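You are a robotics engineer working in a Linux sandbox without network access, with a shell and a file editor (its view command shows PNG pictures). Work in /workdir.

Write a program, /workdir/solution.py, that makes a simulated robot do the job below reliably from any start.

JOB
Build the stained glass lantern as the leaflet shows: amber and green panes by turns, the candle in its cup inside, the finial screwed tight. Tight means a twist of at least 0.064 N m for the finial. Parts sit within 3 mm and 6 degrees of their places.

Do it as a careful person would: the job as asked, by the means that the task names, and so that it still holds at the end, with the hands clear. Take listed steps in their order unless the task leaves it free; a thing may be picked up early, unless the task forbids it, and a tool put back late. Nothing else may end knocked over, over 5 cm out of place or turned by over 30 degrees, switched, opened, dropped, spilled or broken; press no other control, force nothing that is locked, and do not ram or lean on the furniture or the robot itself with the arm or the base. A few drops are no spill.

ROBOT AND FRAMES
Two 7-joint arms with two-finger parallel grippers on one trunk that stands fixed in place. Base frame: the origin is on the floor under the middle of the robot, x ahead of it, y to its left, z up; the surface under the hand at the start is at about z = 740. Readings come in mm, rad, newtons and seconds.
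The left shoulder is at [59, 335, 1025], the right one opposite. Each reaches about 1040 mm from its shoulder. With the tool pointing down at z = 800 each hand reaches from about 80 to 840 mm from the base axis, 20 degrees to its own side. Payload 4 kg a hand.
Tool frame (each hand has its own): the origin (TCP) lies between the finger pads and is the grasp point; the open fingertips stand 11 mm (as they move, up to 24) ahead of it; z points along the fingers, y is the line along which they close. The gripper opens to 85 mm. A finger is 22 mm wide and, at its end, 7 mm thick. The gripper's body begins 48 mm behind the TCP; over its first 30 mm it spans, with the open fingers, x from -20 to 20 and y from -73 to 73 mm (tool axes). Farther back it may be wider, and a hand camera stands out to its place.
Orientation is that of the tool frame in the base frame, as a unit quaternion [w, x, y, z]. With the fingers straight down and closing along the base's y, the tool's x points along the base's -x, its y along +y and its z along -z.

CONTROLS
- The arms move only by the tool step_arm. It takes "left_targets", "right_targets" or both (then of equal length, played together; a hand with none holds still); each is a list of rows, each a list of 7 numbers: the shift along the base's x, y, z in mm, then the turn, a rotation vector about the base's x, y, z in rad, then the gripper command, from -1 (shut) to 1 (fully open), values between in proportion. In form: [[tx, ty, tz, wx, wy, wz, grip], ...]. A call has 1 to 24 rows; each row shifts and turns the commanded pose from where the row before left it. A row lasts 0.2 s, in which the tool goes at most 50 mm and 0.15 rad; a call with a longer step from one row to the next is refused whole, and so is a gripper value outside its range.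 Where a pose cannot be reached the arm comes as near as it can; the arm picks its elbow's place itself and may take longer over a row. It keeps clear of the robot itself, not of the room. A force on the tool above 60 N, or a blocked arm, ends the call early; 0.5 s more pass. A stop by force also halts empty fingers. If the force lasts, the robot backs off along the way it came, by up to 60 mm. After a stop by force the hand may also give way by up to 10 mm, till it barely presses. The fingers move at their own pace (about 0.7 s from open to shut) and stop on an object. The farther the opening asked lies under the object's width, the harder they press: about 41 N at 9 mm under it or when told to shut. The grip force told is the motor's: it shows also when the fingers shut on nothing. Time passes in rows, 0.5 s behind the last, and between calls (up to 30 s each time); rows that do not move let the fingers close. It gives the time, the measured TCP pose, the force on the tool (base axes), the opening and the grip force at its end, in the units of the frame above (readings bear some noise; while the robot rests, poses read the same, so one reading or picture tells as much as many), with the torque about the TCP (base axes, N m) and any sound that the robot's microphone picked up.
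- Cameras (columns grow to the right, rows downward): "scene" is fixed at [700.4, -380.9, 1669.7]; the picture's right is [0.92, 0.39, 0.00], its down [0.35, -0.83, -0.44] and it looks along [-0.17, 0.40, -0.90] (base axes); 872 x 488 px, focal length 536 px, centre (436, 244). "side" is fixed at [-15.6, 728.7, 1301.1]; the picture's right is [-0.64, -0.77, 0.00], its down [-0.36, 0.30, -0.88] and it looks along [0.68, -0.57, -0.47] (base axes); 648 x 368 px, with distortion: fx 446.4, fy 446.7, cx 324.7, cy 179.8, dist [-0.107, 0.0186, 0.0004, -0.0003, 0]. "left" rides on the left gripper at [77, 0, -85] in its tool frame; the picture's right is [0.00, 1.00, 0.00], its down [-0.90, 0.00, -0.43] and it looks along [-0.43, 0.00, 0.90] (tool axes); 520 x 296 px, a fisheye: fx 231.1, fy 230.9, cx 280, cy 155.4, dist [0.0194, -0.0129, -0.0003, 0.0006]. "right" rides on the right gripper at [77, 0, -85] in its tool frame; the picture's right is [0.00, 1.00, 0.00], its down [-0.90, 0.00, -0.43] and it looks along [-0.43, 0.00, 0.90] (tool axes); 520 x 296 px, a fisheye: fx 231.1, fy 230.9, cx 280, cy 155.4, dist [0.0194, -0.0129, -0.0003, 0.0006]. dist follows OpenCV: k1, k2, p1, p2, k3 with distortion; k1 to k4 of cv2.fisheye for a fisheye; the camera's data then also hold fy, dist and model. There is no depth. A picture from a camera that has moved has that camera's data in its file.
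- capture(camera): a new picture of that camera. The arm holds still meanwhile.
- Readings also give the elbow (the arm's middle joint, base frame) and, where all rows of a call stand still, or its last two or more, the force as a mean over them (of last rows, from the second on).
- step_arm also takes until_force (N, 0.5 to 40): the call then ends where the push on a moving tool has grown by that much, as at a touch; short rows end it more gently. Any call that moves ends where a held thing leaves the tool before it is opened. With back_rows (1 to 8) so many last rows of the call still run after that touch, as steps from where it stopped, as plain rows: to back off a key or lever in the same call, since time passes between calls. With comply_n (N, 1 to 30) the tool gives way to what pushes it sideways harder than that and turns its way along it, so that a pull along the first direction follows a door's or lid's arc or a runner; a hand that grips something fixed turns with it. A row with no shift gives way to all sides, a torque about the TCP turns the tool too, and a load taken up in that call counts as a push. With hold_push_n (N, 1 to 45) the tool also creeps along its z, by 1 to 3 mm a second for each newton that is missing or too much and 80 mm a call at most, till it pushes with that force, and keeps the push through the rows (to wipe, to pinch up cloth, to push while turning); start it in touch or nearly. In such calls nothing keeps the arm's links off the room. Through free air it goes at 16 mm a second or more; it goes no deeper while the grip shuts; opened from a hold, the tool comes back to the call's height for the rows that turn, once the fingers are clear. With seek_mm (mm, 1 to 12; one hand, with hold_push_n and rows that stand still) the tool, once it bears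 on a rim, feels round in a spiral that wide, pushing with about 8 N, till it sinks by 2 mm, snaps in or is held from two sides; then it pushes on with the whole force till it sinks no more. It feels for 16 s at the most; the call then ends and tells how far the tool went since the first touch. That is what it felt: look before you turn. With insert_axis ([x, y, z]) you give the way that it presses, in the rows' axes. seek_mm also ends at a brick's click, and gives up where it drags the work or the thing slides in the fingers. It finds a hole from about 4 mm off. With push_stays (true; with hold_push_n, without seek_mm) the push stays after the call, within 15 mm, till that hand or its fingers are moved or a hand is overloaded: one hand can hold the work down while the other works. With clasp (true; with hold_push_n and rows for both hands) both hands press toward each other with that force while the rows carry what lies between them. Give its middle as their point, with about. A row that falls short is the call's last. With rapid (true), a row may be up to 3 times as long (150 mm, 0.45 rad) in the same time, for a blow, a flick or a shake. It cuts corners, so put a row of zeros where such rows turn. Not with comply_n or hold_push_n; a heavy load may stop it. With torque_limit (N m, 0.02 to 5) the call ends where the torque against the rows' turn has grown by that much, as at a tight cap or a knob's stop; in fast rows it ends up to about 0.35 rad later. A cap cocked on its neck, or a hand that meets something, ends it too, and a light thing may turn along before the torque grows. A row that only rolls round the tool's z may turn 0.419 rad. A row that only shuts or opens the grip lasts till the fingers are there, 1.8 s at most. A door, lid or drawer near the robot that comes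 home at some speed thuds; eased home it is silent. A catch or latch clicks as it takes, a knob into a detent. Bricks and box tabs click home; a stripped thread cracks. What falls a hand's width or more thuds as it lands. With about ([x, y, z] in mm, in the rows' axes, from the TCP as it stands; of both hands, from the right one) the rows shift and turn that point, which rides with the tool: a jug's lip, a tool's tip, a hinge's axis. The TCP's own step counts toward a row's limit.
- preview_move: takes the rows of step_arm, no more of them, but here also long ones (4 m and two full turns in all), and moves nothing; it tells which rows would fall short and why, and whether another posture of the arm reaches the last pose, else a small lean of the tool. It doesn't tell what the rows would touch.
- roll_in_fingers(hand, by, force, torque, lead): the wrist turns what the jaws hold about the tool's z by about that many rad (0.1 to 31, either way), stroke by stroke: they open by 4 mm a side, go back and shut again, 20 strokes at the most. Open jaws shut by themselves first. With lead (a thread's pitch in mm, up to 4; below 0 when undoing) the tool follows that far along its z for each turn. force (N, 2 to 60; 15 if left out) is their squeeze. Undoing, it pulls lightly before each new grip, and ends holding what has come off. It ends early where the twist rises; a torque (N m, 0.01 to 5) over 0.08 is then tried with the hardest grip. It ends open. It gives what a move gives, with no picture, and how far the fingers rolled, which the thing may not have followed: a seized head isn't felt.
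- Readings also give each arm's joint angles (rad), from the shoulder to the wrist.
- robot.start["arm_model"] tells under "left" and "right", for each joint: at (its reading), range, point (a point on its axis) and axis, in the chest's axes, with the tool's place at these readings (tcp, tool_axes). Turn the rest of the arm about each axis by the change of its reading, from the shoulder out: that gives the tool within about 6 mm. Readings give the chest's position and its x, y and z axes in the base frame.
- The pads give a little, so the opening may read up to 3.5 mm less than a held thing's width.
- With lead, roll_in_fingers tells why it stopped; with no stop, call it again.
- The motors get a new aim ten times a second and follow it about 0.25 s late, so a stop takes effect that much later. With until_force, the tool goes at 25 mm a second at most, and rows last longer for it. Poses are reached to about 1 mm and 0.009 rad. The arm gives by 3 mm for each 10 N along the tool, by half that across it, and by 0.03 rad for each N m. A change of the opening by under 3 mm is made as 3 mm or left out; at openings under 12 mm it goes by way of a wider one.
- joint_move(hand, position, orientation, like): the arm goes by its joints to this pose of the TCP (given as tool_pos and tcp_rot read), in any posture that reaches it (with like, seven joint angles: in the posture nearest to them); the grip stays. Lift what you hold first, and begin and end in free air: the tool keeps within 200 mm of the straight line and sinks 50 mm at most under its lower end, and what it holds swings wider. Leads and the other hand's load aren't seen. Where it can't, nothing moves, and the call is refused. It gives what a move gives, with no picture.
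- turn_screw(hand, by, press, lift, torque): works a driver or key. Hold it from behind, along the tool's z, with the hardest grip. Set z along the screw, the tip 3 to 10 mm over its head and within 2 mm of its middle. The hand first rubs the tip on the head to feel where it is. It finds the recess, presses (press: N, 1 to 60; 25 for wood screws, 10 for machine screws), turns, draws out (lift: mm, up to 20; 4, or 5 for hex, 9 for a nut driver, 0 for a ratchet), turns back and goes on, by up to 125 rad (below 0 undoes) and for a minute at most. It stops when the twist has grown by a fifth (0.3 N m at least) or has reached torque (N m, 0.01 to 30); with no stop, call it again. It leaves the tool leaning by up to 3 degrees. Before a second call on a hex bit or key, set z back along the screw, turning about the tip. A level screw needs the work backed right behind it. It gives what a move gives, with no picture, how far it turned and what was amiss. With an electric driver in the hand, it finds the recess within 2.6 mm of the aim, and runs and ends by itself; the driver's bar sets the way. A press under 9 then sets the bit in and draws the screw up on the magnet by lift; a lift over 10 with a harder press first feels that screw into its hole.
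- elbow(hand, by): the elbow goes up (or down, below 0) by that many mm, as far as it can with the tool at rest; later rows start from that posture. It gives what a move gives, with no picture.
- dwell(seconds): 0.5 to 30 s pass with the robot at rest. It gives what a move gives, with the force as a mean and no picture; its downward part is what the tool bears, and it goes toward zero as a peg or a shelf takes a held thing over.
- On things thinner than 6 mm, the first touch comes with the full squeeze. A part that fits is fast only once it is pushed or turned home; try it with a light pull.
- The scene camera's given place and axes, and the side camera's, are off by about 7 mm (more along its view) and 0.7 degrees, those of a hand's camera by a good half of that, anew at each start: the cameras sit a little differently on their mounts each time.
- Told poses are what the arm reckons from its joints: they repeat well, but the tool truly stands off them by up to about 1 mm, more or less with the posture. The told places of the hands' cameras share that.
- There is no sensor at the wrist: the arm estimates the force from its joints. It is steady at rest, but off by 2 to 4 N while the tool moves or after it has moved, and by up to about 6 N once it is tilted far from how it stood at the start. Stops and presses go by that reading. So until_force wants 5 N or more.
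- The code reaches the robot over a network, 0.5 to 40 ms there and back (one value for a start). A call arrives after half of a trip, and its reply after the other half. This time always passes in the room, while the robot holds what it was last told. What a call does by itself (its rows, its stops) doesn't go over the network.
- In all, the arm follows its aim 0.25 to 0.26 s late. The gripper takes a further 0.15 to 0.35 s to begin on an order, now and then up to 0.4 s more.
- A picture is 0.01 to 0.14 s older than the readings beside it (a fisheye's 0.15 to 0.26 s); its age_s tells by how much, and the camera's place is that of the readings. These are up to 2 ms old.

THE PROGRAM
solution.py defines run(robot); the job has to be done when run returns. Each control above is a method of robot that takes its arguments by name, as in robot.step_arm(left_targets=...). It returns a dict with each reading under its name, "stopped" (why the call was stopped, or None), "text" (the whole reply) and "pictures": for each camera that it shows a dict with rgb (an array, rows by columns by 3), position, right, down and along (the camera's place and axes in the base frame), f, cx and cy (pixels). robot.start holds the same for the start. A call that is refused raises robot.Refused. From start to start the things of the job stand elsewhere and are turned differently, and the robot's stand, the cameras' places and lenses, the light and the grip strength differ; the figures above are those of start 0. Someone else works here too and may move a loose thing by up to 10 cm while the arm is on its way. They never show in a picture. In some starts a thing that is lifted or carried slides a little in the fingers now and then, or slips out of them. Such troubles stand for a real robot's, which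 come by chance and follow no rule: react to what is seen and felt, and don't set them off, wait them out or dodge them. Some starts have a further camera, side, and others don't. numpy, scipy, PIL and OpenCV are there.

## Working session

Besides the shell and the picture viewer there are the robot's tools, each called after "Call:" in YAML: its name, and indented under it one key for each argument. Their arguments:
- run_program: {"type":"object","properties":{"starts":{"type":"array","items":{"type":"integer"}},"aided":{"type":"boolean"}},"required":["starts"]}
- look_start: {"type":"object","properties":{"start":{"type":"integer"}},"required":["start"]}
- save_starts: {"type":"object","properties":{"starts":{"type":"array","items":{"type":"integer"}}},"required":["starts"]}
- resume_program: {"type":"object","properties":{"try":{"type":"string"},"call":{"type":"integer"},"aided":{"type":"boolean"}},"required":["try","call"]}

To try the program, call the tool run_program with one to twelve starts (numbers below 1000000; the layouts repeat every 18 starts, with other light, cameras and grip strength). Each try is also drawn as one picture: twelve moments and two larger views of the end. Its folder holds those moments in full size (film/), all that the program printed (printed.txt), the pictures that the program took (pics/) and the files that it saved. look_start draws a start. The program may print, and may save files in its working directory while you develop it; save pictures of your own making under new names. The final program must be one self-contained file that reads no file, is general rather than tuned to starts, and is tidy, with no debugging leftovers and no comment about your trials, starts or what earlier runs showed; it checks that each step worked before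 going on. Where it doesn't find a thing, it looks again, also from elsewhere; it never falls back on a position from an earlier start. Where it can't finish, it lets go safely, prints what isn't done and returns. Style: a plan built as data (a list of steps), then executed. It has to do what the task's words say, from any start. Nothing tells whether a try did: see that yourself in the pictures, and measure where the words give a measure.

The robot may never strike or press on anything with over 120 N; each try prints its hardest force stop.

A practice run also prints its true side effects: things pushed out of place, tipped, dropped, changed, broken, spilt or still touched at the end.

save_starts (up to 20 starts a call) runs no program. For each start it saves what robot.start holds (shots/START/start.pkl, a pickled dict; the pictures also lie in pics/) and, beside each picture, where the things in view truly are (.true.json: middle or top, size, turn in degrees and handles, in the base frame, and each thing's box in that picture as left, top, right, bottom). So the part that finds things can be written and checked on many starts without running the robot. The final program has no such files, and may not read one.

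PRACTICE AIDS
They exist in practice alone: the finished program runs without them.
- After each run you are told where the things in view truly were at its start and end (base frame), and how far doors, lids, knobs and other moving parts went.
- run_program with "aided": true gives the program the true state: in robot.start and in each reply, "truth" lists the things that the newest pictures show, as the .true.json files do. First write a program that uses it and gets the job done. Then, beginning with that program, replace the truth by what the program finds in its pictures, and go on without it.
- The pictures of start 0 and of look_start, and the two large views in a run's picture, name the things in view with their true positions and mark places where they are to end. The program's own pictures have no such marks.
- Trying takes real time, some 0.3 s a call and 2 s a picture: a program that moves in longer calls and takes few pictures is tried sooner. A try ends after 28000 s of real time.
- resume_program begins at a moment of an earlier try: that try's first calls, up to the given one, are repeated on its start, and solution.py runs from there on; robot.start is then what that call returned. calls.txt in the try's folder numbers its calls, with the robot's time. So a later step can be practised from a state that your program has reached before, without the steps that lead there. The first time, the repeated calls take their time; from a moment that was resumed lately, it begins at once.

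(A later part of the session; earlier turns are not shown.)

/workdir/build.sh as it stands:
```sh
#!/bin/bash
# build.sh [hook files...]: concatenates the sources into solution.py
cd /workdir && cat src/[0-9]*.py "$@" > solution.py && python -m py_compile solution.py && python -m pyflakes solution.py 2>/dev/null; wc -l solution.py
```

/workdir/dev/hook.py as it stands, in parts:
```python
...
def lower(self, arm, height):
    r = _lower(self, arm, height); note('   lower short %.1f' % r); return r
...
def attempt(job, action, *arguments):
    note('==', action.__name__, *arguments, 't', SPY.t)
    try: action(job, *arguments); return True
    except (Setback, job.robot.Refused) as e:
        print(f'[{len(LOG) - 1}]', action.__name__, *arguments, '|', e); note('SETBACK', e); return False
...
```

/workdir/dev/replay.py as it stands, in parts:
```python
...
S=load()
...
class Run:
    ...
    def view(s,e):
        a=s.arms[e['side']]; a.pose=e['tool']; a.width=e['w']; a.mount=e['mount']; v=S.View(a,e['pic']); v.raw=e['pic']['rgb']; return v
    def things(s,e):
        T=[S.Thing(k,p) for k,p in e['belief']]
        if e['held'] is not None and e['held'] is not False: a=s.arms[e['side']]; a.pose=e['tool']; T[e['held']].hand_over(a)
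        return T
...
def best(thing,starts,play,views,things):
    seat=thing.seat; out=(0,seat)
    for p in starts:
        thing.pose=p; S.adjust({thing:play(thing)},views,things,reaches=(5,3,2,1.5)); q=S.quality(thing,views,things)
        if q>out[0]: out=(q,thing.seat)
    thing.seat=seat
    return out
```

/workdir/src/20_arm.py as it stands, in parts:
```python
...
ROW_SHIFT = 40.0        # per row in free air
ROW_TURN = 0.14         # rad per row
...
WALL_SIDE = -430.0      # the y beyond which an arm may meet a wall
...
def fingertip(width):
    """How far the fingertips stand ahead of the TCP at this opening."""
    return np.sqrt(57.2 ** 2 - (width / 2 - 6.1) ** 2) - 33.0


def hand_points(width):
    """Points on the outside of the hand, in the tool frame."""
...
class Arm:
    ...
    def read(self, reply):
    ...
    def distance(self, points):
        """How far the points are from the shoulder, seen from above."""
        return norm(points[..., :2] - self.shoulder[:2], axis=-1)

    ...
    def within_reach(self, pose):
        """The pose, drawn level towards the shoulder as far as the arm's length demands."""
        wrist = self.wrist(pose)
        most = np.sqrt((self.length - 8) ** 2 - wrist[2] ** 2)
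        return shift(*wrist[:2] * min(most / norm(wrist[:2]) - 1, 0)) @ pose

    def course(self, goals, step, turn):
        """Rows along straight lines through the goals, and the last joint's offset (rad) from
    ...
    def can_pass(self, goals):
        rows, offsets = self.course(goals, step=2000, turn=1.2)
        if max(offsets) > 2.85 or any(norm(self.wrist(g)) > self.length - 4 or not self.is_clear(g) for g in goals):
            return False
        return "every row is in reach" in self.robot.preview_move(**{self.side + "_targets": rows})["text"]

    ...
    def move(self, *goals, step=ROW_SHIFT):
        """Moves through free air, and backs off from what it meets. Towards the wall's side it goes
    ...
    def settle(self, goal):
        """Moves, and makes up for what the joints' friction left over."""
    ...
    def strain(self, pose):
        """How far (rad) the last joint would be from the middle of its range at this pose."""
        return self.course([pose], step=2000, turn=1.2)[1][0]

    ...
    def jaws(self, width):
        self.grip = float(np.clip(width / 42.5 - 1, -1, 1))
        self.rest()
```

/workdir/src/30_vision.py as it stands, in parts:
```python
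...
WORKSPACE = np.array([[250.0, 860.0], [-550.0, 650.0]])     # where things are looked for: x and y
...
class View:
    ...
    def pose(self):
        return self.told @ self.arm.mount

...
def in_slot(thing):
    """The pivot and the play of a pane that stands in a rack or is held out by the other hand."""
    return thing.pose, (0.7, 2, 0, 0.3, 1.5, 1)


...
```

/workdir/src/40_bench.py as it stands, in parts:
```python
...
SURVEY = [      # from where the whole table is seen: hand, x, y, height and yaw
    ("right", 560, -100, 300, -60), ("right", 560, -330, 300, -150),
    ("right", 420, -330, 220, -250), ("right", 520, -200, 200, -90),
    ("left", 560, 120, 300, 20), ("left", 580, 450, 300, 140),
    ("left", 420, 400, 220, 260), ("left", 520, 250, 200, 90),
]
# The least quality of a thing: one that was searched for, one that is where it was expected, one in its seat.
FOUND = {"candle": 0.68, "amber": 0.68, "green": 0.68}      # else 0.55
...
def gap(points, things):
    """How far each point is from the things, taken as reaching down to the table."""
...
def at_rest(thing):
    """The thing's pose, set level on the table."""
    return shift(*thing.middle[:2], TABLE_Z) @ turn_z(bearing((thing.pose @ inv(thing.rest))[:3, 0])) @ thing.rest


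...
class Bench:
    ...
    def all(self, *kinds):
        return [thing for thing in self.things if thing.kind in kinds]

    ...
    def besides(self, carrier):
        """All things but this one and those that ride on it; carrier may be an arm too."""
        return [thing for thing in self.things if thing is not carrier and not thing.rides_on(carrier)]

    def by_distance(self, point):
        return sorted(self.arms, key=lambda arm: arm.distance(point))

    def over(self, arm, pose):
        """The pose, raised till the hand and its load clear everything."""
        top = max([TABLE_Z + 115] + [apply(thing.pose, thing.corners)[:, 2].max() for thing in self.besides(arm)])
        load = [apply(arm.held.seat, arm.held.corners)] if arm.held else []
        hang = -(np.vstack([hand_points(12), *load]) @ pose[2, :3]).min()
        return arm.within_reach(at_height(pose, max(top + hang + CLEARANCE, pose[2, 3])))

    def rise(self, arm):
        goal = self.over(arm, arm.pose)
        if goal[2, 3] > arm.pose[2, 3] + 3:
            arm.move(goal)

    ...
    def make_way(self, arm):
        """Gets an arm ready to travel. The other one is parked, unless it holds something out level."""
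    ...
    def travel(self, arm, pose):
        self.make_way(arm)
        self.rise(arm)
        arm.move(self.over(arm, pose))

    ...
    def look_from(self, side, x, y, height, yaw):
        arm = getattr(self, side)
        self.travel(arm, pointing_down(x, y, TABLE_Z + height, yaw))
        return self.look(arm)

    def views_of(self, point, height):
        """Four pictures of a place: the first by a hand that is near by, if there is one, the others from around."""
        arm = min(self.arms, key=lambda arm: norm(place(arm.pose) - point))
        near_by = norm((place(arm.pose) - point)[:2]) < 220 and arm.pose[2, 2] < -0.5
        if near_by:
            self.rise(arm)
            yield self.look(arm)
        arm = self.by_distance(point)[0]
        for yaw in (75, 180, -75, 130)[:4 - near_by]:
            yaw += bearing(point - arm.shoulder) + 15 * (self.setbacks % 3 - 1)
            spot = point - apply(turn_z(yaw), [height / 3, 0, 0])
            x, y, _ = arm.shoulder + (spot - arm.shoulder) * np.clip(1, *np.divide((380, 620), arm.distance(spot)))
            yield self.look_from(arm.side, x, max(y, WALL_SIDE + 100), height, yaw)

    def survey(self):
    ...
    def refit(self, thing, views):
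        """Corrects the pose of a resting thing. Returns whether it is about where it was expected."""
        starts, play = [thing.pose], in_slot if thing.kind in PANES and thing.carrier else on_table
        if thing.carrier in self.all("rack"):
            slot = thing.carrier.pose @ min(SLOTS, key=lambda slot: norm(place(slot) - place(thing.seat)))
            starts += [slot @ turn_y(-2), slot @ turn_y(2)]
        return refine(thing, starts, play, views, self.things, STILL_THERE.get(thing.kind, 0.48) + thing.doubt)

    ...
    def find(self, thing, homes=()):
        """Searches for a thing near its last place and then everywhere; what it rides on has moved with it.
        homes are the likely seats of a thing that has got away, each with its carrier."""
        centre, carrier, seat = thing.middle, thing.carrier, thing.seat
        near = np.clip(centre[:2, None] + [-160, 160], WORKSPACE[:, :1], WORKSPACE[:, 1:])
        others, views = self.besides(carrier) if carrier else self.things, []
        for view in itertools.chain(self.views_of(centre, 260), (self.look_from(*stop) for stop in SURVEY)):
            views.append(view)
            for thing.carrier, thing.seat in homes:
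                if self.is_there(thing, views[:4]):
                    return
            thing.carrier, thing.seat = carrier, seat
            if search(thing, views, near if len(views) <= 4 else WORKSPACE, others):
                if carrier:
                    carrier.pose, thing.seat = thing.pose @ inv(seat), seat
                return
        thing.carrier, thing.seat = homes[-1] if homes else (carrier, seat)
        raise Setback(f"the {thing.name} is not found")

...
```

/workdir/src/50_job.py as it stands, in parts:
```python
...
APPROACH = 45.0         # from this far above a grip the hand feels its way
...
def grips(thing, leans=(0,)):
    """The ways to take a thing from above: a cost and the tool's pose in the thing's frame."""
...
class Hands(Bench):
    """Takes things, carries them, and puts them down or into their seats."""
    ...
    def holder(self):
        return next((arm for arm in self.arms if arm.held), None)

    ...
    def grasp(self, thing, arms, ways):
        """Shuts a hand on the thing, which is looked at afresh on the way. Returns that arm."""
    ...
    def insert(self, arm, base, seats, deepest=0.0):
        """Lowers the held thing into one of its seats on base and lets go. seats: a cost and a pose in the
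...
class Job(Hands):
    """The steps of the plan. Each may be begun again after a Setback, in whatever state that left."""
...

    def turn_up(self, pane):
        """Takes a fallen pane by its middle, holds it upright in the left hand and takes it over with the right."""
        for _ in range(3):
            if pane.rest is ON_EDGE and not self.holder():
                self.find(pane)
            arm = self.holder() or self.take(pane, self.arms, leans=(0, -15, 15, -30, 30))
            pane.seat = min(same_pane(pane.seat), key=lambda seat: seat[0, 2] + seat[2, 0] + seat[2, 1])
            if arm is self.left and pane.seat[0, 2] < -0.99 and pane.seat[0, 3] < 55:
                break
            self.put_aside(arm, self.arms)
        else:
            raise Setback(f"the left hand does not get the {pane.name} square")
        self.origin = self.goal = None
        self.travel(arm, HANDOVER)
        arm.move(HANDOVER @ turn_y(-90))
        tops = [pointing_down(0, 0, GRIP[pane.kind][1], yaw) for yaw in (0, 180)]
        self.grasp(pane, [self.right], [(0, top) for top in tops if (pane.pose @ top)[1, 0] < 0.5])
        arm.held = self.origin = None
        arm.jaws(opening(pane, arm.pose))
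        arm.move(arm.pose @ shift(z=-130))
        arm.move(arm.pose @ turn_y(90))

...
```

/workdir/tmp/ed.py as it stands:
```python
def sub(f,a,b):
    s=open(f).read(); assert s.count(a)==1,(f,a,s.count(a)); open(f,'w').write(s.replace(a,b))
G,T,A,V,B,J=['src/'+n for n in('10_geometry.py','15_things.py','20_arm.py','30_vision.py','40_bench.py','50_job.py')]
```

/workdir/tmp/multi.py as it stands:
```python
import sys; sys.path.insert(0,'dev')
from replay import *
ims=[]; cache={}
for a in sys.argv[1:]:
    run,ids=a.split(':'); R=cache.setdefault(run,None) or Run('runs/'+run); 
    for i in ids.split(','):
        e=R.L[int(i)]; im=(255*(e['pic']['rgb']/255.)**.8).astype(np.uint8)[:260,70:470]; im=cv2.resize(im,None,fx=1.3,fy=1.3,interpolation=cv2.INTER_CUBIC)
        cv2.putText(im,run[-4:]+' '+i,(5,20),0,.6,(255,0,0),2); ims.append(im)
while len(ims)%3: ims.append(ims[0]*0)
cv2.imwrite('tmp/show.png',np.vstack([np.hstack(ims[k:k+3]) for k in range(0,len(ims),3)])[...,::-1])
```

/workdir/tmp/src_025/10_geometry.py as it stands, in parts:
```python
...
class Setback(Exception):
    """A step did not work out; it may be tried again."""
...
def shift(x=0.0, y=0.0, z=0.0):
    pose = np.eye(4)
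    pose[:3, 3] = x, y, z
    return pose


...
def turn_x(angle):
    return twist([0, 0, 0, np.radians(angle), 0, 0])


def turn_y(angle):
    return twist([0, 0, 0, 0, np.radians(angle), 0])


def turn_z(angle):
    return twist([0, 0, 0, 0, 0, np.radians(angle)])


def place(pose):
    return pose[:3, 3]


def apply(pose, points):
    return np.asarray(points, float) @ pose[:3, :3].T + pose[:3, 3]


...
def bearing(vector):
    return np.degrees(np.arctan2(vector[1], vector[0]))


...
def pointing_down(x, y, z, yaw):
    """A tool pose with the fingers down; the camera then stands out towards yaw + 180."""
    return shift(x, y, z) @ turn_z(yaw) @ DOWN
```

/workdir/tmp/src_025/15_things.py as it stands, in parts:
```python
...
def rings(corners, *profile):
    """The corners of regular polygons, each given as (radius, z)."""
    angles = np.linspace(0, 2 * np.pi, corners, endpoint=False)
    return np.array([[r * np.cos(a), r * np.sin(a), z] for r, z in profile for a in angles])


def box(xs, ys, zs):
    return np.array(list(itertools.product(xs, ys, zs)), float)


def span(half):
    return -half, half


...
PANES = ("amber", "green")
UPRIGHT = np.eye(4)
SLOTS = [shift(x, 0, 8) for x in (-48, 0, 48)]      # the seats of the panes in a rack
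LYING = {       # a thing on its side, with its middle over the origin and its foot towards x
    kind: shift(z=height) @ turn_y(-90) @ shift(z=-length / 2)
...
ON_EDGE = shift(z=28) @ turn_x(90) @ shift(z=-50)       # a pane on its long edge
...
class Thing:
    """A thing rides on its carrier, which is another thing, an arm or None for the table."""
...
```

View /workdir/tmp/show.png

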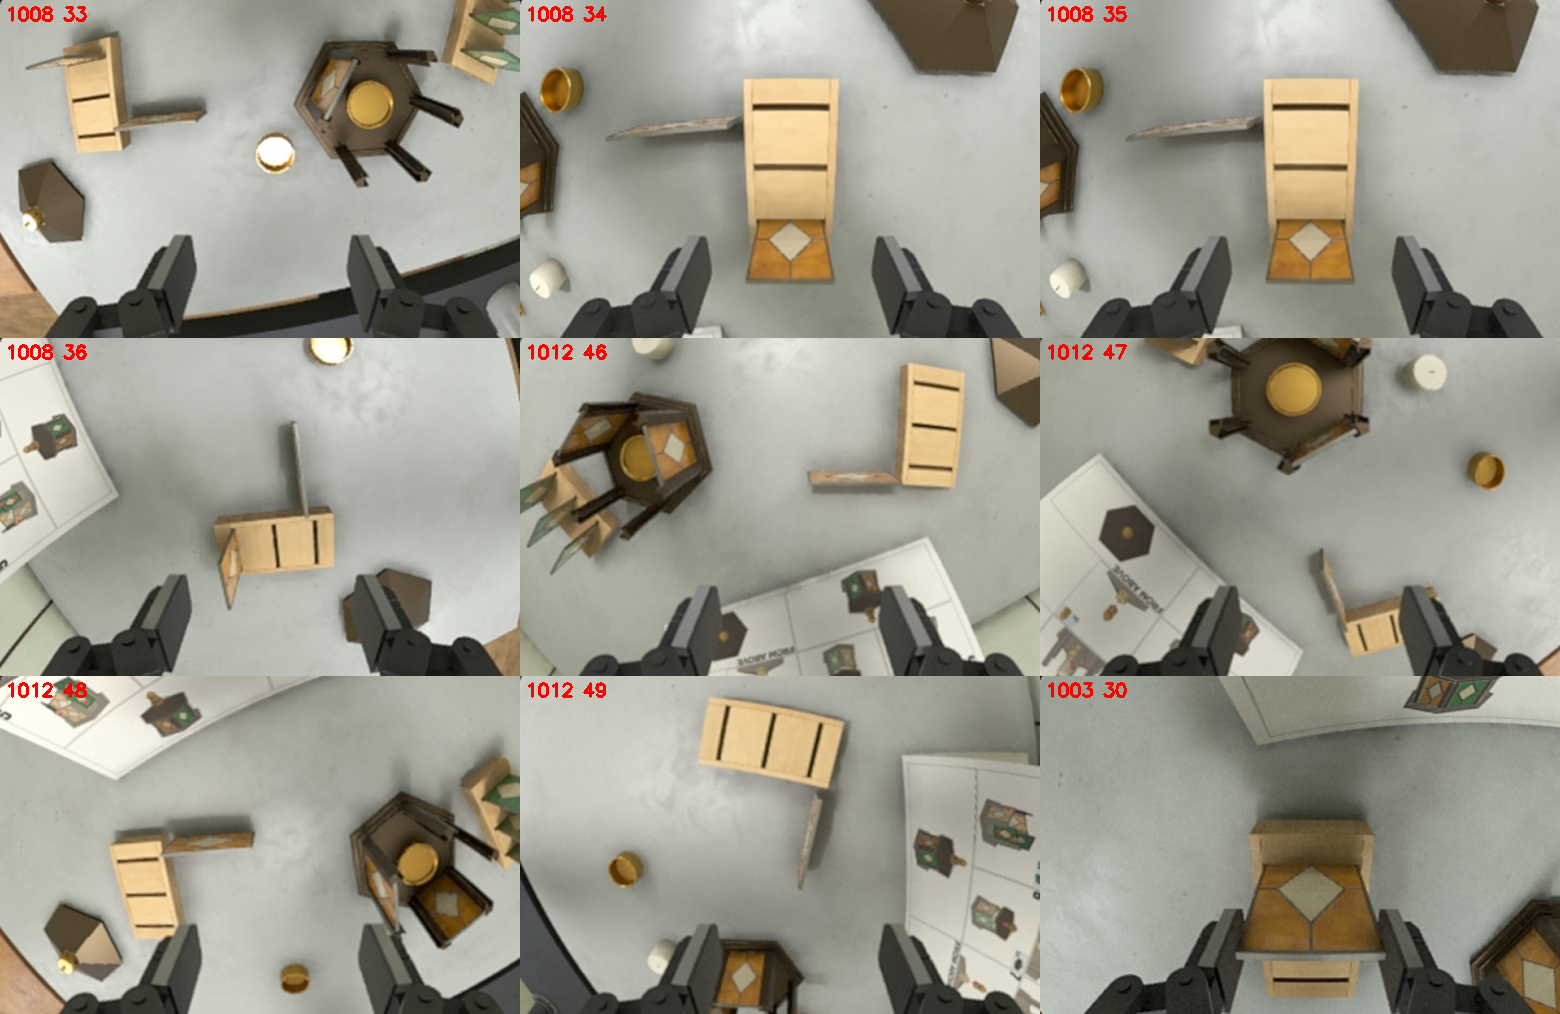

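```bash
cd /workdir && cat > tmp/askew.py <<'E'
import sys; sys.path.insert(0,'dev')
from replay import *
ASKEW=[S.shift(y=s*-22)@S.turn_x(s*21)@S.shift(y=s*28) for s in (1,-1)]
def play(t): return t.pose@S.shift(z=30),(0.7,5,3,5,1.5,1)
for run,ids,kind in (('031_start1014',range(56,64),'green'),('031_start1022',list(range(38,43))+list(range(63,69)),'amber'),('029_start94',[],'')):
    R=Run('runs/'+run)
    for i in ids:
        e=R.L[i]; v=R.view(e); T=R.things(e)
        tr=[t for t in e['truth'] if t['name']==kind+' pane' and 10<t['tilt']<60]
        if not tr: print(run,i,'no truth'); continue
        c=np.array(tr[0]['centre'])
        rack=min([t for t in T if t.kind=='rack'],key=lambda t:np.linalg.norm(t.middle-c))
        pane=min([t for t in T if t.kind==kind],key=lambda t:np.linalg.norm(t.middle-c))
        slot=min((rack.pose@s for s in S.SLOTS),key=lambda s:np.linalg.norm(s[:3,3]-c))
        q0,_=best(pane,[slot,slot@S.turn_y(2),slot@S.turn_y(-2)],S.in_slot,[v],T)
        out=[]
        for a in ASKEW:
            q,seat=best(pane,[slot@a],play,[v],T); p=S.Thing(kind,seat)
            out.append((round(q,2),(p.middle-c).round(1).tolist(),round(np.degrees(np.arccos(seat[2,2])),1)))
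        print(run[-4:],i,e['tag'][:12],'plain %.2f'%q0,out,'true',S.apply(np.linalg.inv(slot),c).round(1),tr[0]['tilt'])
print([S.apply(a,[0,0,50]) for a in ASKEW])
E
python tmp/askew.py; grep -n "tilt 2[0-9]/\|tilt 1[0-9]/\|tilt 3[0-9]/" runs/029_start94/notes.txt | head
```

```text
1014 56 views_of<fin plain 0.52 [(np.float64(0.2), [-9.2, -29.2, 6.6], np.float64(27.4)), (np.float64(0.86), [-1.4, 0.2, -5.6], np.float64(21.6))] true [ 3.6 13.7 57. ] 21
1014 57 grasp<take<t plain 0.35 [(np.float64(0.2), [-5.8, -27.7, -3.4], np.float64(23.6)), (np.float64(0.85), [-1.6, -0.3, -3.0], np.float64(21.4))] true [ 3.6 13.7 57. ] 21
1014 58 views_of<fin plain 0.34 [(np.float64(0.19), [-5.3, -26.6, -4.5], np.float64(22.4)), (np.float64(0.84), [-1.6, -0.2, -2.9], np.float64(21.3))] true [ 3.6 13.8 57. ] 21
1014 59 look_from<vi plain 0.79 [(np.float64(0.77), [-4.4, -27.2, -1.0], np.float64(19.0)), (np.float64(0.81), [-0.5, -0.4, -1.6], np.float64(20.7))] true [ 3.6 13.8 57. ] 21
1014 60 grasp<take<t plain 0.36 [(np.float64(0.19), [-5.7, -28.8, -0.9], np.float64(22.2)), (np.float64(0.84), [-1.6, -0.2, -2.8], np.float64(21.3))] true [ 3.6 13.8 57. ] 21
1014 61 views_of<fin plain 0.36 [(np.float64(0.19), [-5.5, -28.6, -0.4], np.float64(20.5)), (np.float64(0.85), [-1.5, -0.1, -2.9], np.float64(21.4))] true [ 3.6 13.8 57. ] 21
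1014 62 look_from<vi plain 0.67 [(np.float64(0.65), [-2.4, -25.6, -5.6], np.float64(23.4)), (np.float64(0.65), [-0.7, 2.7, -6.1], np.float64(22.4))] true [ 3.6 13.8 57. ] 21
1014 63 grasp<take<t plain 0.32 [(np.float64(0.21), [-5.3, -28.1, -1.3], np.float64(21.7)), (np.float64(0.79), [-1.6, -0.2, -3.1], np.float64(21.5))] true [ 3.6 13.8 57. ] 21
1022 38 views_of<fin plain 0.36 [(np.float64(0.79), [-1.0, -0.8, -3.5], np.float64(20.2)), (np.float64(0.2), [-0.3, 27.3, 0.1], np.float64(20.8))] true [  1.8 -13.3  57. ] 20
1022 39 look_from<vi plain 0.52 [(np.float64(0.84), [-0.4, -0.2, 0.9], np.float64(19.7)), (np.float64(0.27), [0.3, 14.5, 4.1], np.float64(13.8))] true [  1.8 -13.3  57. ] 20
1022 40 look_from<vi plain 0.43 [(np.float64(0.59), [-0.5, 0.3, -2.8], np.float64(20.3)), (np.float64(0.21), [-0.8, 24.1, 1.3], np.float64(14.4))] true [  1.8 -13.3  57. ] 20
1022 41 look_from<vi plain 0.69 [(np.float64(0.6), [0.1, 1.2, 0.0], np.float64(18.8)), (np.float64(0.51), [0.4, 27.7, -0.5], np.float64(22.0))] true [  1.8 -13.3  57. ] 20
1022 42 grasp<take<t plain 0.36 [(np.float64(0.87), [-0.1, 0.0, -0.6], np.float64(20.1)), (np.float64(0.23), [-0.4, 26.7, 0.3], np.float64(19.7))] true [  1.8 -13.3  57. ] 20
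1022 63 look_from<fi plain 0.00 [(0, [0.2, 6.6, -15.0], np.float64(0.0)), (0, [0.2, 6.6, -15.0], np.float64(0.0))] true [  1.9 -12.4  57. ] 20
1022 64 look_from<fi plain 0.12 [(np.float64(0.77), [-1.8, 0.6, 0.6], np.float64(20.5)), (np.float64(0.26), [-0.2, 25.0, 1.2], np.float64(23.6))] true [  1.9 -12.4  57. ] 20
1022 65 look_from<fi plain 0.00 [(0, [0.2, 6.6, -15.0], np.float64(0.0)), (0, [0.2, 6.6, -15.0], np.float64(0.0))] true [  1.9 -12.4  57. ] 20
1022 66 look_from<fi plain 0.40 [(np.float64(0.89), [-1.0, 1.4, 1.1], np.float64(19.7)), (np.float64(0.21), [-1.8, 20.4, -7.2], np.float64(21.8))] true [  1.9 -12.4  57. ] 20
1022 67 look_from<fi plain 0.41 [(np.float64(0.96), [-0.9, -0.7, 0.3], np.float64(20.2)), (np.float64(0.26), [-0.6, 20.0, 1.8], np.float64(25.0))] true [  1.9 -12.4  57. ] 20
1022 68 grasp<take<t plain 0.42 [(np.float64(0.86), [-1.0, -0.3, -2.9], np.float64(20.3)), (np.float64(0.3), [0.6, 25.0, -0.9], np.float64(21.8))] true [  1.9 -12.4  57. ] 20
[array([  0.  , -13.78,  56.71]), array([ 0.  , 13.78, 56.71])]
154:   fit green in_slot OK [0.52, 0.51, 0.53] moved [-1.0, 3.0, -0.0] err [0.3, -8.4, -5.1] tilt 15/1.3
158:   fit green in_slot OK [0.56, 0.52, 0.53] moved [-1.0, 2.7, -0.0] err [-1.0, -5.4, -5.1] tilt 15/1.4
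```

```bash
cd /workdir && rm -rf tmp/src_032 && cp -r src tmp/src_032 && cat > tmp/e1.py <<'E'
exec(open('tmp/ed.py').read())
sub(T,'''LYING = {  ''','''IN_SLOT = [     # how a pane may stand in its seat: leaning on a side, or askew with a corner out
    *(turn_y(lean) for lean in span(2)),
    *(shift(y=-22 * side) @ turn_x(21 * side) @ shift(y=28 * side) for side in span(1)),
]
LYING = {  ''')
sub(V,'''    return thing.pose, (0.7, 2, 0, 0.3, 1.5, 1)''','''    askew = abs(thing.pose[2, 1]) > 0.15
    return thing.pose, (0.7, 3, 0.5, 3, 1.5, 1) if askew else (0.7, 2, 0, 0.3, 1.5, 1)''')
sub(B,'''            starts += [slot @ turn_y(-2), slot @ turn_y(2)]''','''            starts += [slot @ pose for pose in IN_SLOT]''')
sub(B,'''# The least quality''','''ASLANT = [(90, -190), (180, 190), (180, -190), (135, -190), (-135, 190)]    # yaw, and how far to the side of a place
# The least quality''')
sub(B,'''    def views_of(self, point, height):''','''    def look_at(self, point, height, yaw, back=0, aside=0):
        """A picture of a place by the nearer hand. Its yaw counts from the direction in which the arm reaches."""
        arm = self.by_distance(point)[0]
        yaw += bearing(point - arm.shoulder) + 15 * (self.setbacks % 3 - 1)
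        spot = point - apply(turn_z(yaw), [back, aside, 0])
        x, y, _ = arm.shoulder + (spot - arm.shoulder) * np.clip(1, *np.divide((380, 620), arm.distance(spot)))
        return self.look_from(arm.side, x, max(y, WALL_SIDE + 100), height, yaw)

    def views_of(self, point, height):''')
sub(B,'''        arm = self.by_distance(point)[0]
        for yaw in (75, 180, -75, 130)[:4 - near_by]:
            yaw += bearing(point - arm.shoulder) + 15 * (self.setbacks % 3 - 1)
            spot = point - apply(turn_z(yaw), [height / 3, 0, 0])
            x, y, _ = arm.shoulder + (spot - arm.shoulder) * np.clip(1, *np.divide((380, 620), arm.distance(spot)))
            yield self.look_from(arm.side, x, max(y, WALL_SIDE + 100), height, yaw)
''','''        for yaw in (75, 180, -75, 130)[:4 - near_by]:
            yield self.look_at(point, height, yaw, back=height / 3)
''')
sub(B,'''        for view in itertools.chain(self.views_of(centre, 260), (self.look_from(*stop) for stop in SURVEY)):''',
'''        aslant = (self.look_at(centre, 170, yaw, aside=aside) for yaw, aside in ASLANT)
        for view in itertools.chain(self.views_of(centre, 260), aslant, (self.look_from(*stop) for stop in SURVEY)):''')
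sub(B,'''near if len(views) <= 4 else WORKSPACE''','''near if len(views) <= 4 + len(ASLANT) else WORKSPACE''')
sub(J,'''    def turn_up(self, pane):''','''    def draw_out(self, pane):
        """Presses the shut fingers on a lying pane and draws it away from the other things."""
        others = self.besides(pane)
        rim = apply(pane.pose, box((0,), (-28, 0, 28), range(0, 101, 25)))
        ways = apply(UPRIGHT, rings(24, *((length, 0) for length in range(0, 151, 10)))).reshape(-1, 24, 3)
        room = gap((ways[..., None, :] + rim).reshape(-1, 3), others).reshape(-1, 24, len(rim)).min(2)
        free = np.logical_and.accumulate(room > min(room[0, 0] - 2, 3))
        leeway = np.max([arm.leeway(pane.middle + ways) for arm in self.arms], axis=0)
        worth = np.minimum(room, 60) + np.minimum(leeway, 0) / 2 - norm(ways, axis=2) / 10
        way = ways[free][worth[free].argmax()]
        spots = apply(pane.pose, box((2,), (-14, 0, 14), range(14, 87, 18)))
        tools = [(pointing_down(*spot + [0, 0, fingertip(0)], yaw), arm)
                 for spot in spots for yaw in range(0, 360, 45) for arm in self.by_distance(pane.middle)[:1]]

        def cost(tool, arm):
            room = min(gap(apply(shift(*way * part) @ tool, hand_points(0)), others).min() for part in (0, 0.5, 1))
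            return tool[2, 3] - min(room, 12) - (place(tool) - pane.middle) @ way / 1000 + arm.strain(tool)

        for tool, arm in sorted(tools, key=lambda entry: cost(*entry))[:20]:
            self.make_way(arm)
            if arm.can_pass([self.over(arm, tool), tool, shift(*way) @ tool]):
                break
        else:
            raise Setback(f"no hand can get at the {pane.name}")
        self.travel(arm, tool)
        arm.jaws(0)
        arm.settle(shift(z=APPROACH) @ tool)
        self.lower(arm, tool[2, 3])
        arm.play(arm.course([shift(*way) @ arm.pose], 6, ROW_TURN)[0], hold_push_n=8)
        arm.move(shift(z=30) @ arm.pose, step=12)
        self.rise(arm)
        arm.jaws(85)
        pane.pose = shift(*way) @ at_rest(pane)
        self.find(pane)

    def turn_up(self, pane):''')
sub(J,'''            if pane.rest is ON_EDGE and not self.holder():
                self.find(pane)
''','''            if pane.rest is ON_EDGE and not self.holder():
                self.find(pane)
            if pane.rest is LYING[pane.kind] and not self.holder():
                cramped = gap(apply(pane.pose, pane.corners), self.besides(pane)).min() < 30
                if cramped or pane.doubt > 0:
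                    self.draw_out(pane)
''')
E
python tmp/e1.py && cat > dev/drop.py <<'E'

# ---- dev: drop experiment
import random
_insert, _take = Hands.insert, Hands.take
MODES = []
def let_fall(job, arm, rows, k):
    rows = rows[:k + 3]
    for r in rows[k:]: r[6] = 62 / 42.5 - 1
    arm.grip = rows[-1][6]
    arm.play(rows); arm.jaws(44)
    raise Setback('DROP ' + MODES[-1])
def still(arm): return [[0, 0, 3, 0, 0, 0, arm.grip] for _ in range(3)]
def take(job, thing, arms, leans=(0,)):
    if thing.kind in PANES and not hasattr(thing, 'gone'):
        MODES.append(random.choice(CHOICES))
        if MODES[-1] in ('rise', 'edge', 'askew'):
            thing.gone = 1
            arm = job.grasp(thing, arms, grips(thing, leans))
            arm.move(shift(z=random.uniform(25, 135 if MODES[-1] == 'rise' else 60)) @ arm.pose, step=20)
            side = random.choice((1, -1)) * {'rise': 0, 'edge': random.uniform(25, 50), 'askew': random.uniform(5, 15)}[MODES[-1]]
            arm.move(arm.pose @ shift(y=side), step=20)
            let_fall(job, arm, still(arm), 0)
    return _take(job, thing, arms, leans)
def insert(job, arm, base, seats, deepest=0.0):
    thing = arm.held
    if thing.kind in PANES and base.kind == 'frame' and not hasattr(thing, 'gone'):
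        thing.gone = 1
        job.make_way(arm)
        to = job.over(arm, base.pose @ seats[0][1] @ inv(thing.seat))
        to = shift(*place(to) - place(arm.pose)) @ arm.pose
        job.goal = base, seats[0][1]
        if MODES[-1] == 'near':
            away = place(arm.pose) - base.middle; away[2] = 0
            spot = base.middle + away / norm(away) * random.uniform(105, 150)
            arm.move(shift(*(spot - place(arm.pose))[:2]) @ arm.pose)
            let_fall(job, arm, still(arm), 0)
        rows = arm.course([arm.within_reach(to)], ROW_SHIFT, ROW_TURN)[0]
        let_fall(job, arm, rows, random.randrange(0, max(len(rows) - 1, 1)))
    return _insert(job, arm, base, seats, deepest)
Hands.insert, Hands.take = insert, take
PLAN = [p for p in PLAN if p[1] in (Job.survey, Job.fetch_frame, Job.fit_pane, Job.clear_hands)]
TRIES = 5
def carry_out(job, action, arguments, _c=carry_out):
    if not _c(job, action, arguments):
        print('FAILED', arguments); attempt(job, Job.put_down)
        for t in job.all(*PANES):
            if t.carrier is None: job.things.remove(t); o = Thing(t.kind, t.pose); o.kind = 'cup'; job.things.append(o)
    return True
CHOICES = ['edge', 'edge', 'askew', 'near', 'near']
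E
./build.sh dev/hook.py dev/drop.py
```

```text
1707 solution.py
```

Call:
run_program:
  starts: [1008,1012,1014]
  aided: true

```text
start 1008: the program ran to its end; ended at 1111 s after 829 calls; force stops 0; side effects: ln amber was dropped, not set down; ln green was dropped, not set down; ln amber was dropped, not set down; ln green was dropped, not set down; picture: runs/033_start1008/film.png
truly, at the start (base frame, mm): lantern frame middle [646.0, 88.0, 797.0], turned 85.0 degrees; candle cup middle [494.0, 74.0, 752.0], turned -109.0 degrees; lantern candle middle [682.0, -71.0, 761.0], turned -141.0 degrees; amber pane middle [589.0, 280.0, 798.0], turned -105.0 degrees; amber pane middle [636.0, 267.0, 798.0], turned -105.0 degrees; amber pane middle [682.0, 255.0, 798.0], turned -105.0 degrees; green pane middle [563.0, -201.0, 798.0], turned -117.0 degrees; green pane middle [606.0, -224.0, 798.0], turned -117.0 degrees; green pane middle [648.0, -246.0, 798.0], turned -117.0 degrees; lantern roof middle [519.0, 448.0, 778.0], turned 81.0 degrees; finial middle [725.0, -253.0, 752.0], turned 68.0 degrees; pane rack middle [604.0, -223.0, 754.0], turned -117.0 degrees; pane rack middle [634.0, 268.0, 754.0], turned -105.0 degrees
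truly, at the end (base frame, mm): lantern frame middle [530.0, -45.0, 797.0], turned 76.0 degrees; candle cup middle [484.0, 67.0, 752.0], turned -102.0 degrees; lantern candle middle [683.0, -71.0, 761.0], turned -141.0 degrees; amber pane middle [569.0, -4.0, 804.0], turned -44.0 degrees; amber pane middle [476.0, -31.0, 804.0], turned -104.0 degrees; amber pane middle [545.0, -99.0, 804.0], turned -164.0 degrees; green pane middle [514.0, 9.0, 804.0], turned 16.0 degrees; green pane middle [492.0, -85.0, 804.0], turned 136.0 degrees; green pane middle [633.0, -66.0, 742.0], turned 161.0 degrees; lantern roof middle [519.0, 448.0, 778.0], turned 81.0 degrees; finial middle [725.0, -253.0, 752.0], turned 68.0 degrees; pane rack middle [604.0, -222.0, 754.0], turned -117.0 degrees
[9] fetch_frame | something slipped out of the left hand
[15] fit_pane amber 0 | DROP near
[21] fit_pane amber 0 | the amber pane was not seen where it was expected
[28] fit_pane amber 0 | something slipped out of the left hand
[38] fit_pane amber 2 | DROP edge
[55] fit_pane amber 4 | DROP near
[61] fit_pane amber 4 | the amber pane was not seen where it was expected
[64] fit_pane amber 4 | something slipped out of the left hand
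[77] fit_pane green 1 | something slipped out of the right hand
[80] fit_pane green 1 | DROP near
[95] fit_pane green 1 | something slipped out of the left hand
[108] fit_pane green 3 | something slipped out of the right hand
[115] fit_pane green 5 | DROP near
[123] fit_pane green 5 | no hand can get at the green pane
[127] fit_pane green 5 | no hand can get at the green pane
[131] fit_pane green 5 | no hand can get at the green pane
[135] fit_pane green 5 | no hand can get at the green pane
FAILED ('green', 5)
The lantern is built.

start 1012: the program ran to its end; ended at 2603 s after 1164 calls; force stops 0; side effects: none; picture: runs/033_start1012/film.png
truly, at the start (base frame, mm): lantern frame middle [604.0, 61.0, 797.0], turned 105.0 degrees; candle cup middle [420.0, 265.0, 752.0], turned -128.0 degrees; lantern candle middle [416.0, 123.0, 761.0], turned -51.0 degrees; amber pane middle [608.0, 382.0, 798.0], turned -116.0 degrees; amber pane middle [651.0, 361.0, 798.0], turned -116.0 degrees; amber pane middle [694.0, 340.0, 798.0], turned -116.0 degrees; green pane middle [477.0, -117.0, 798.0], turned -77.0 degrees; green pane middle [524.0, -106.0, 798.0], turned -77.0 degrees; green pane middle [570.0, -95.0, 798.0], turned -77.0 degrees; lantern roof middle [629.0, 555.0, 778.0], turned -79.0 degrees; finial middle [341.0, -203.0, 752.0], turned 147.0 degrees; pane rack middle [650.0, 362.0, 754.0], turned -116.0 degrees; pane rack middle [522.0, -106.0, 754.0], turned -77.0 degrees; lantern leaflet middle [868.0, 99.0, 873.0], turned -95.0 degrees
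truly, at the end (base frame, mm): lantern frame middle [534.0, 53.0, 797.0], turned 111.0 degrees; candle cup middle [420.0, 265.0, 752.0], turned -128.0 degrees; lantern candle middle [416.0, 123.0, 761.0], turned -51.0 degrees; amber pane middle [543.0, 108.0, 804.0], turned -9.0 degrees; amber pane middle [481.0, 33.0, 804.0], turned -69.0 degrees; amber pane middle [577.0, 17.0, 804.0], turned -129.0 degrees; green pane middle [490.0, 88.0, 804.0], turned 51.0 degrees; green pane middle [551.0, -90.0, 812.0], turned -77.0 degrees; green pane middle [573.0, -93.0, 798.0], turned -77.0 degrees; lantern roof middle [629.0, 555.0, 778.0], turned -79.0 degrees; finial middle [341.0, -203.0, 752.0], turned 147.0 degrees; pane rack middle [649.0, 362.0, 754.0], turned -116.0 degrees; pane rack middle [523.0, -105.0, 754.0], turned -77.0 degrees
[12] fit_pane amber 0 | something slipped out of the left hand
[19] fit_pane amber 2 | DROP near
[36] fit_pane amber 4 | DROP askew
[53] fit_pane green 1 | DROP edge
[59] fit_pane green 1 | the right hand did not get to its goal (out of reach)
[59] recover | the right hand did not get to its goal (out of reach)
[59] fit_pane green 1 | the right hand did not get to its goal (out of reach)
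[71] fit_pane green 3 | DROP near
[88] recover | the green pane is not found
[106] fit_pane green 3 | the green pane is not found
[124] fit_pane green 3 | the green pane is not found
[142] fit_pane green 3 | the green pane is not found
[160] fit_pane green 3 | the green pane is not found
FAILED ('green', 3)
[178] fit_pane green 5 | the green pane is not found
[196] fit_pane green 5 | the green pane is not found
[214] fit_pane green 5 | the green pane is not found
[232] fit_pane green 5 | the green pane is not found
[250] fit_pane green 5 | the green pane is not found
FAILED ('green', 5)
The lantern is built.

start 1014: the program ran to its end; ended at 1081 s after 824 calls; force stops 0; side effects: ln green was dropped, not set down; ln amber was dropped, not set down; ln amber was dropped, not set down; picture: runs/033_start1014/film.png
truly, at the start (base frame, mm): lantern frame middle [628.0, 48.0, 797.0], turned -71.0 degrees; candle cup middle [445.0, 167.0, 752.0], turned 46.0 degrees; lantern candle middle [431.0, 0.0, 761.0], turned -62.0 degrees; amber pane middle [579.0, 219.0, 798.0], turned -76.0 degrees; amber pane middle [626.0, 231.0, 798.0], turned -76.0 degrees; amber pane middle [672.0, 243.0, 798.0], turned -76.0 degrees; green pane middle [605.0, -201.0, 798.0], turned -96.0 degrees; green pane middle [653.0, -206.0, 798.0], turned -96.0 degrees; green pane middle [701.0, -211.0, 798.0], turned -96.0 degrees; lantern roof middle [625.0, 384.0, 778.0], turned -88.0 degrees; finial middle [383.0, -220.0, 752.0], turned 38.0 degrees; pane rack middle [624.0, 231.0, 754.0], turned -76.0 degrees; pane rack middle [651.0, -206.0, 754.0], turned -96.0 degrees; lantern leaflet middle [872.0, 38.0, 873.0], turned -86.0 degrees
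truly, at the end (base frame, mm): lantern frame middle [561.0, 12.0, 797.0], turned -54.0 degrees; candle cup middle [438.0, 158.0, 752.0], turned 44.0 degrees; lantern candle middle [431.0, 0.0, 761.0], turned -62.0 degrees; amber pane middle [428.0, 91.0, 742.0], turned -112.0 degrees; amber pane middle [662.0, 312.0, 753.0], turned 113.0 degrees; amber pane middle [566.0, -44.0, 804.0], turned -174.0 degrees; green pane middle [555.0, 67.0, 804.0], turned -174.0 degrees; green pane middle [516.0, -21.0, 804.0], turned -54.0 degrees; green pane middle [612.0, -12.0, 804.0], turned 66.0 degrees; lantern roof middle [625.0, 387.0, 778.0], turned -88.0 degrees; finial middle [383.0, -220.0, 752.0], turned 38.0 degrees; pane rack middle [651.0, -206.0, 754.0], turned -96.0 degrees
[9] fetch_frame | the frame was not seen where it was expected
[11] fetch_frame | something slipped out of the left hand
[17] fit_pane amber 0 | DROP edge
[28] fit_pane amber 0 | something slipped out of the left hand
[34] fit_pane amber 0 | something slipped out of the left hand
[45] fit_pane amber 0 | something slipped out of the left hand
[51] fit_pane amber 0 | the fingers met something at the amber pane
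FAILED ('amber', 0)
[53] fit_pane amber 2 | DROP edge
[57] fit_pane amber 2 | no hand can get at the amber pane
[57] fit_pane amber 2 | no hand can get at the amber pane
[57] fit_pane amber 2 | no hand can get at the amber pane
[57] fit_pane amber 2 | no hand can get at the amber pane
FAILED ('amber', 2)
[59] fit_pane amber 4 | DROP near
[65] fit_pane amber 4 | the amber pane was not seen where it was expected
[78] fit_pane green 1 | DROP edge
[95] fit_pane green 3 | DROP near
[106] fit_pane green 3 | the green pane is not seen down in its seat
[119] fit_pane green 5 | DROP edge
The lantern is built.
```

```bash
cd /workdir && python tmp/multi.py 033_start1008:116,119,123 033_start1012:54,58,72,75 033_start1014:20,27,33,44,50,51,56,57 && sed -n '/^\[53\]/,/^\[61\]/p' runs/033_start1012/notes.txt | cut -c1-200 | head -60
```

```text
[53] t=442 call=306 right grasp<take<pick<fit_pane w=55.9 [477.6, -117.5, 849.4]
   fit green in_slot OK [0.94, 0.94, 0.94, 0.3, 0.29] moved [-0.1, -0.7, 0.0] err [-1.0, -0.4, -0.0] tilt 2/2.2
SETBACK DROP edge
== recover t 446.1
[54] t=451 call=316 right views_of<find<track_down<recover w=68.1 [470.8, -86.1, 918.2]
   fit green in_slot FAIL [0.05, 0.05, 0.06, 0.06, 0.1] moved [0.0, 0.0, 0.0] err [-19.0, -38.4, -13.0] tilt 33/2.2
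[55] t=456 call=321 right look_from<look_at<views_of<find w=68.1 [470.2, -173.2, 999.9]
   fit green in_slot FAIL [0.16, 0.15, 0.16, 0.13, 0.14] moved [0.0, 0.0, 0.0] err [-19.0, -38.4, -13.0] tilt 33/2.2
[56] t=460 call=324 right look_from<look_at<views_of<find w=68.1 [550.7, -62.7, 999.4]
   fit green in_slot FAIL [0.15, 0.14, 0.16, 0.13, 0.11] moved [0.0, 0.0, 0.0] err [-19.0, -38.4, -13.0] tilt 33/2.2
[57] t=465 call=327 right look_from<look_at<views_of<find w=68.1 [423.6, -12.2, 1000.4]
   fit green in_slot FAIL [0.15, 0.11, 0.15, 0.14, 0.1] moved [0.0, 0.0, 0.0] err [-19.0, -38.4, -13.0] tilt 33/2.2
   fit green on_table FAIL [0.23, 0.38, 0.36, 0.19, 0.23, 0.27, 0.29, 0.19, 0.26, 0.19] moved [0.0, 0.0, 0.0] err [-27.1, -6.9, -21.0] tilt 33/0.0
   fit green anyhow OK [0.24, 0.83, 0.82, 0.79] moved [-0.2, 0.7, 28.2] err [-1.0, -0.6, -0.7] tilt 33/32.6
== fit_pane green 1 t 465.0
[58] t=474 call=332 right grasp<take<take<pick w=72.2 [521.3, -75.1, 907.3]
   fit green on_table OK [0.81] moved [-0.8, -0.0, 0.0] err [-1.7, -0.8, -0.7] tilt 33/32.6
[59] t=481 call=339 right grasp<take<take<pick w=55.9 [520.3, -76.1, 857.4]
   fit green on_table OK [0.76] moved [-1.0, 1.2, 0.0] err [-3.4, -0.6, 0.4] tilt 35/32.6
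   >> step_arm 484.3 move<rise<take<take ['right hand out of reach, approached as far as the arm can: row 3 (row 3: joint 6 at its end (1 is at the shoulder); short by 26.0 mm and 0.017 rad)']
SETBACK the right hand did not get to its goal (out of reach)
== recover t 484.3
   >> step_arm 486.4 move<rise<recover ['right hand out of reach, approached as far as the arm can: row 1 (row 1: joint 6 at its end (1 is at the shoulder); short by 21.0 mm and 0.0 rad)']
SETBACK the right hand did not get to its goal (out of reach)
== fit_pane green 1 t 486.4
   >> step_arm 487.2 move<rise<travel<insert ['right hand out of reach, approached as far as the arm can: row 1 (row 1: joint 6 at its end (1 is at the shoulder); short by 16.0 mm and 0.017 rad)']
SETBACK the right hand did not get to its goal (out of reach)
== recover t 487.2
   >> step_arm 489.4 move<rise<recover ['right hand out of reach, approached as far as the arm can: row 1 (row 1: joint 6 at its end (1 is at the shoulder); short by 11.0 mm and 0.0 rad)']
== put_down t 489.4
   >> step_arm 490.1 move<rise<travel<insert ['right hand out of reach, approached as far as the arm can: row 1 (row 1: joint 6 at its end (1 is at the shoulder); short by 5.0 mm and 0.017 rad)']
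[60] t=492 call=354 right look_at_load<insert<insert<put_aside w=55.9 [471.8, -118.4, 984.6]
   fit green in_hand OK [0.89, 0.87, 0.52, 0.45] moved [-1.8, -0.5, -3.5] err [-3.7, -1.5, -4.7] tilt 2/1.4
   fit rack on_table OK [0.83] moved [1.1, 1.4, -0.0] err [-1.0, 0.2, 0.0] tilt 0/0.0
   lower short 15.5
[61] t=505 call=362 right look_at_load<insert<insert<put_aside w=55.9 [472.6, -117.4, 977.3]
```

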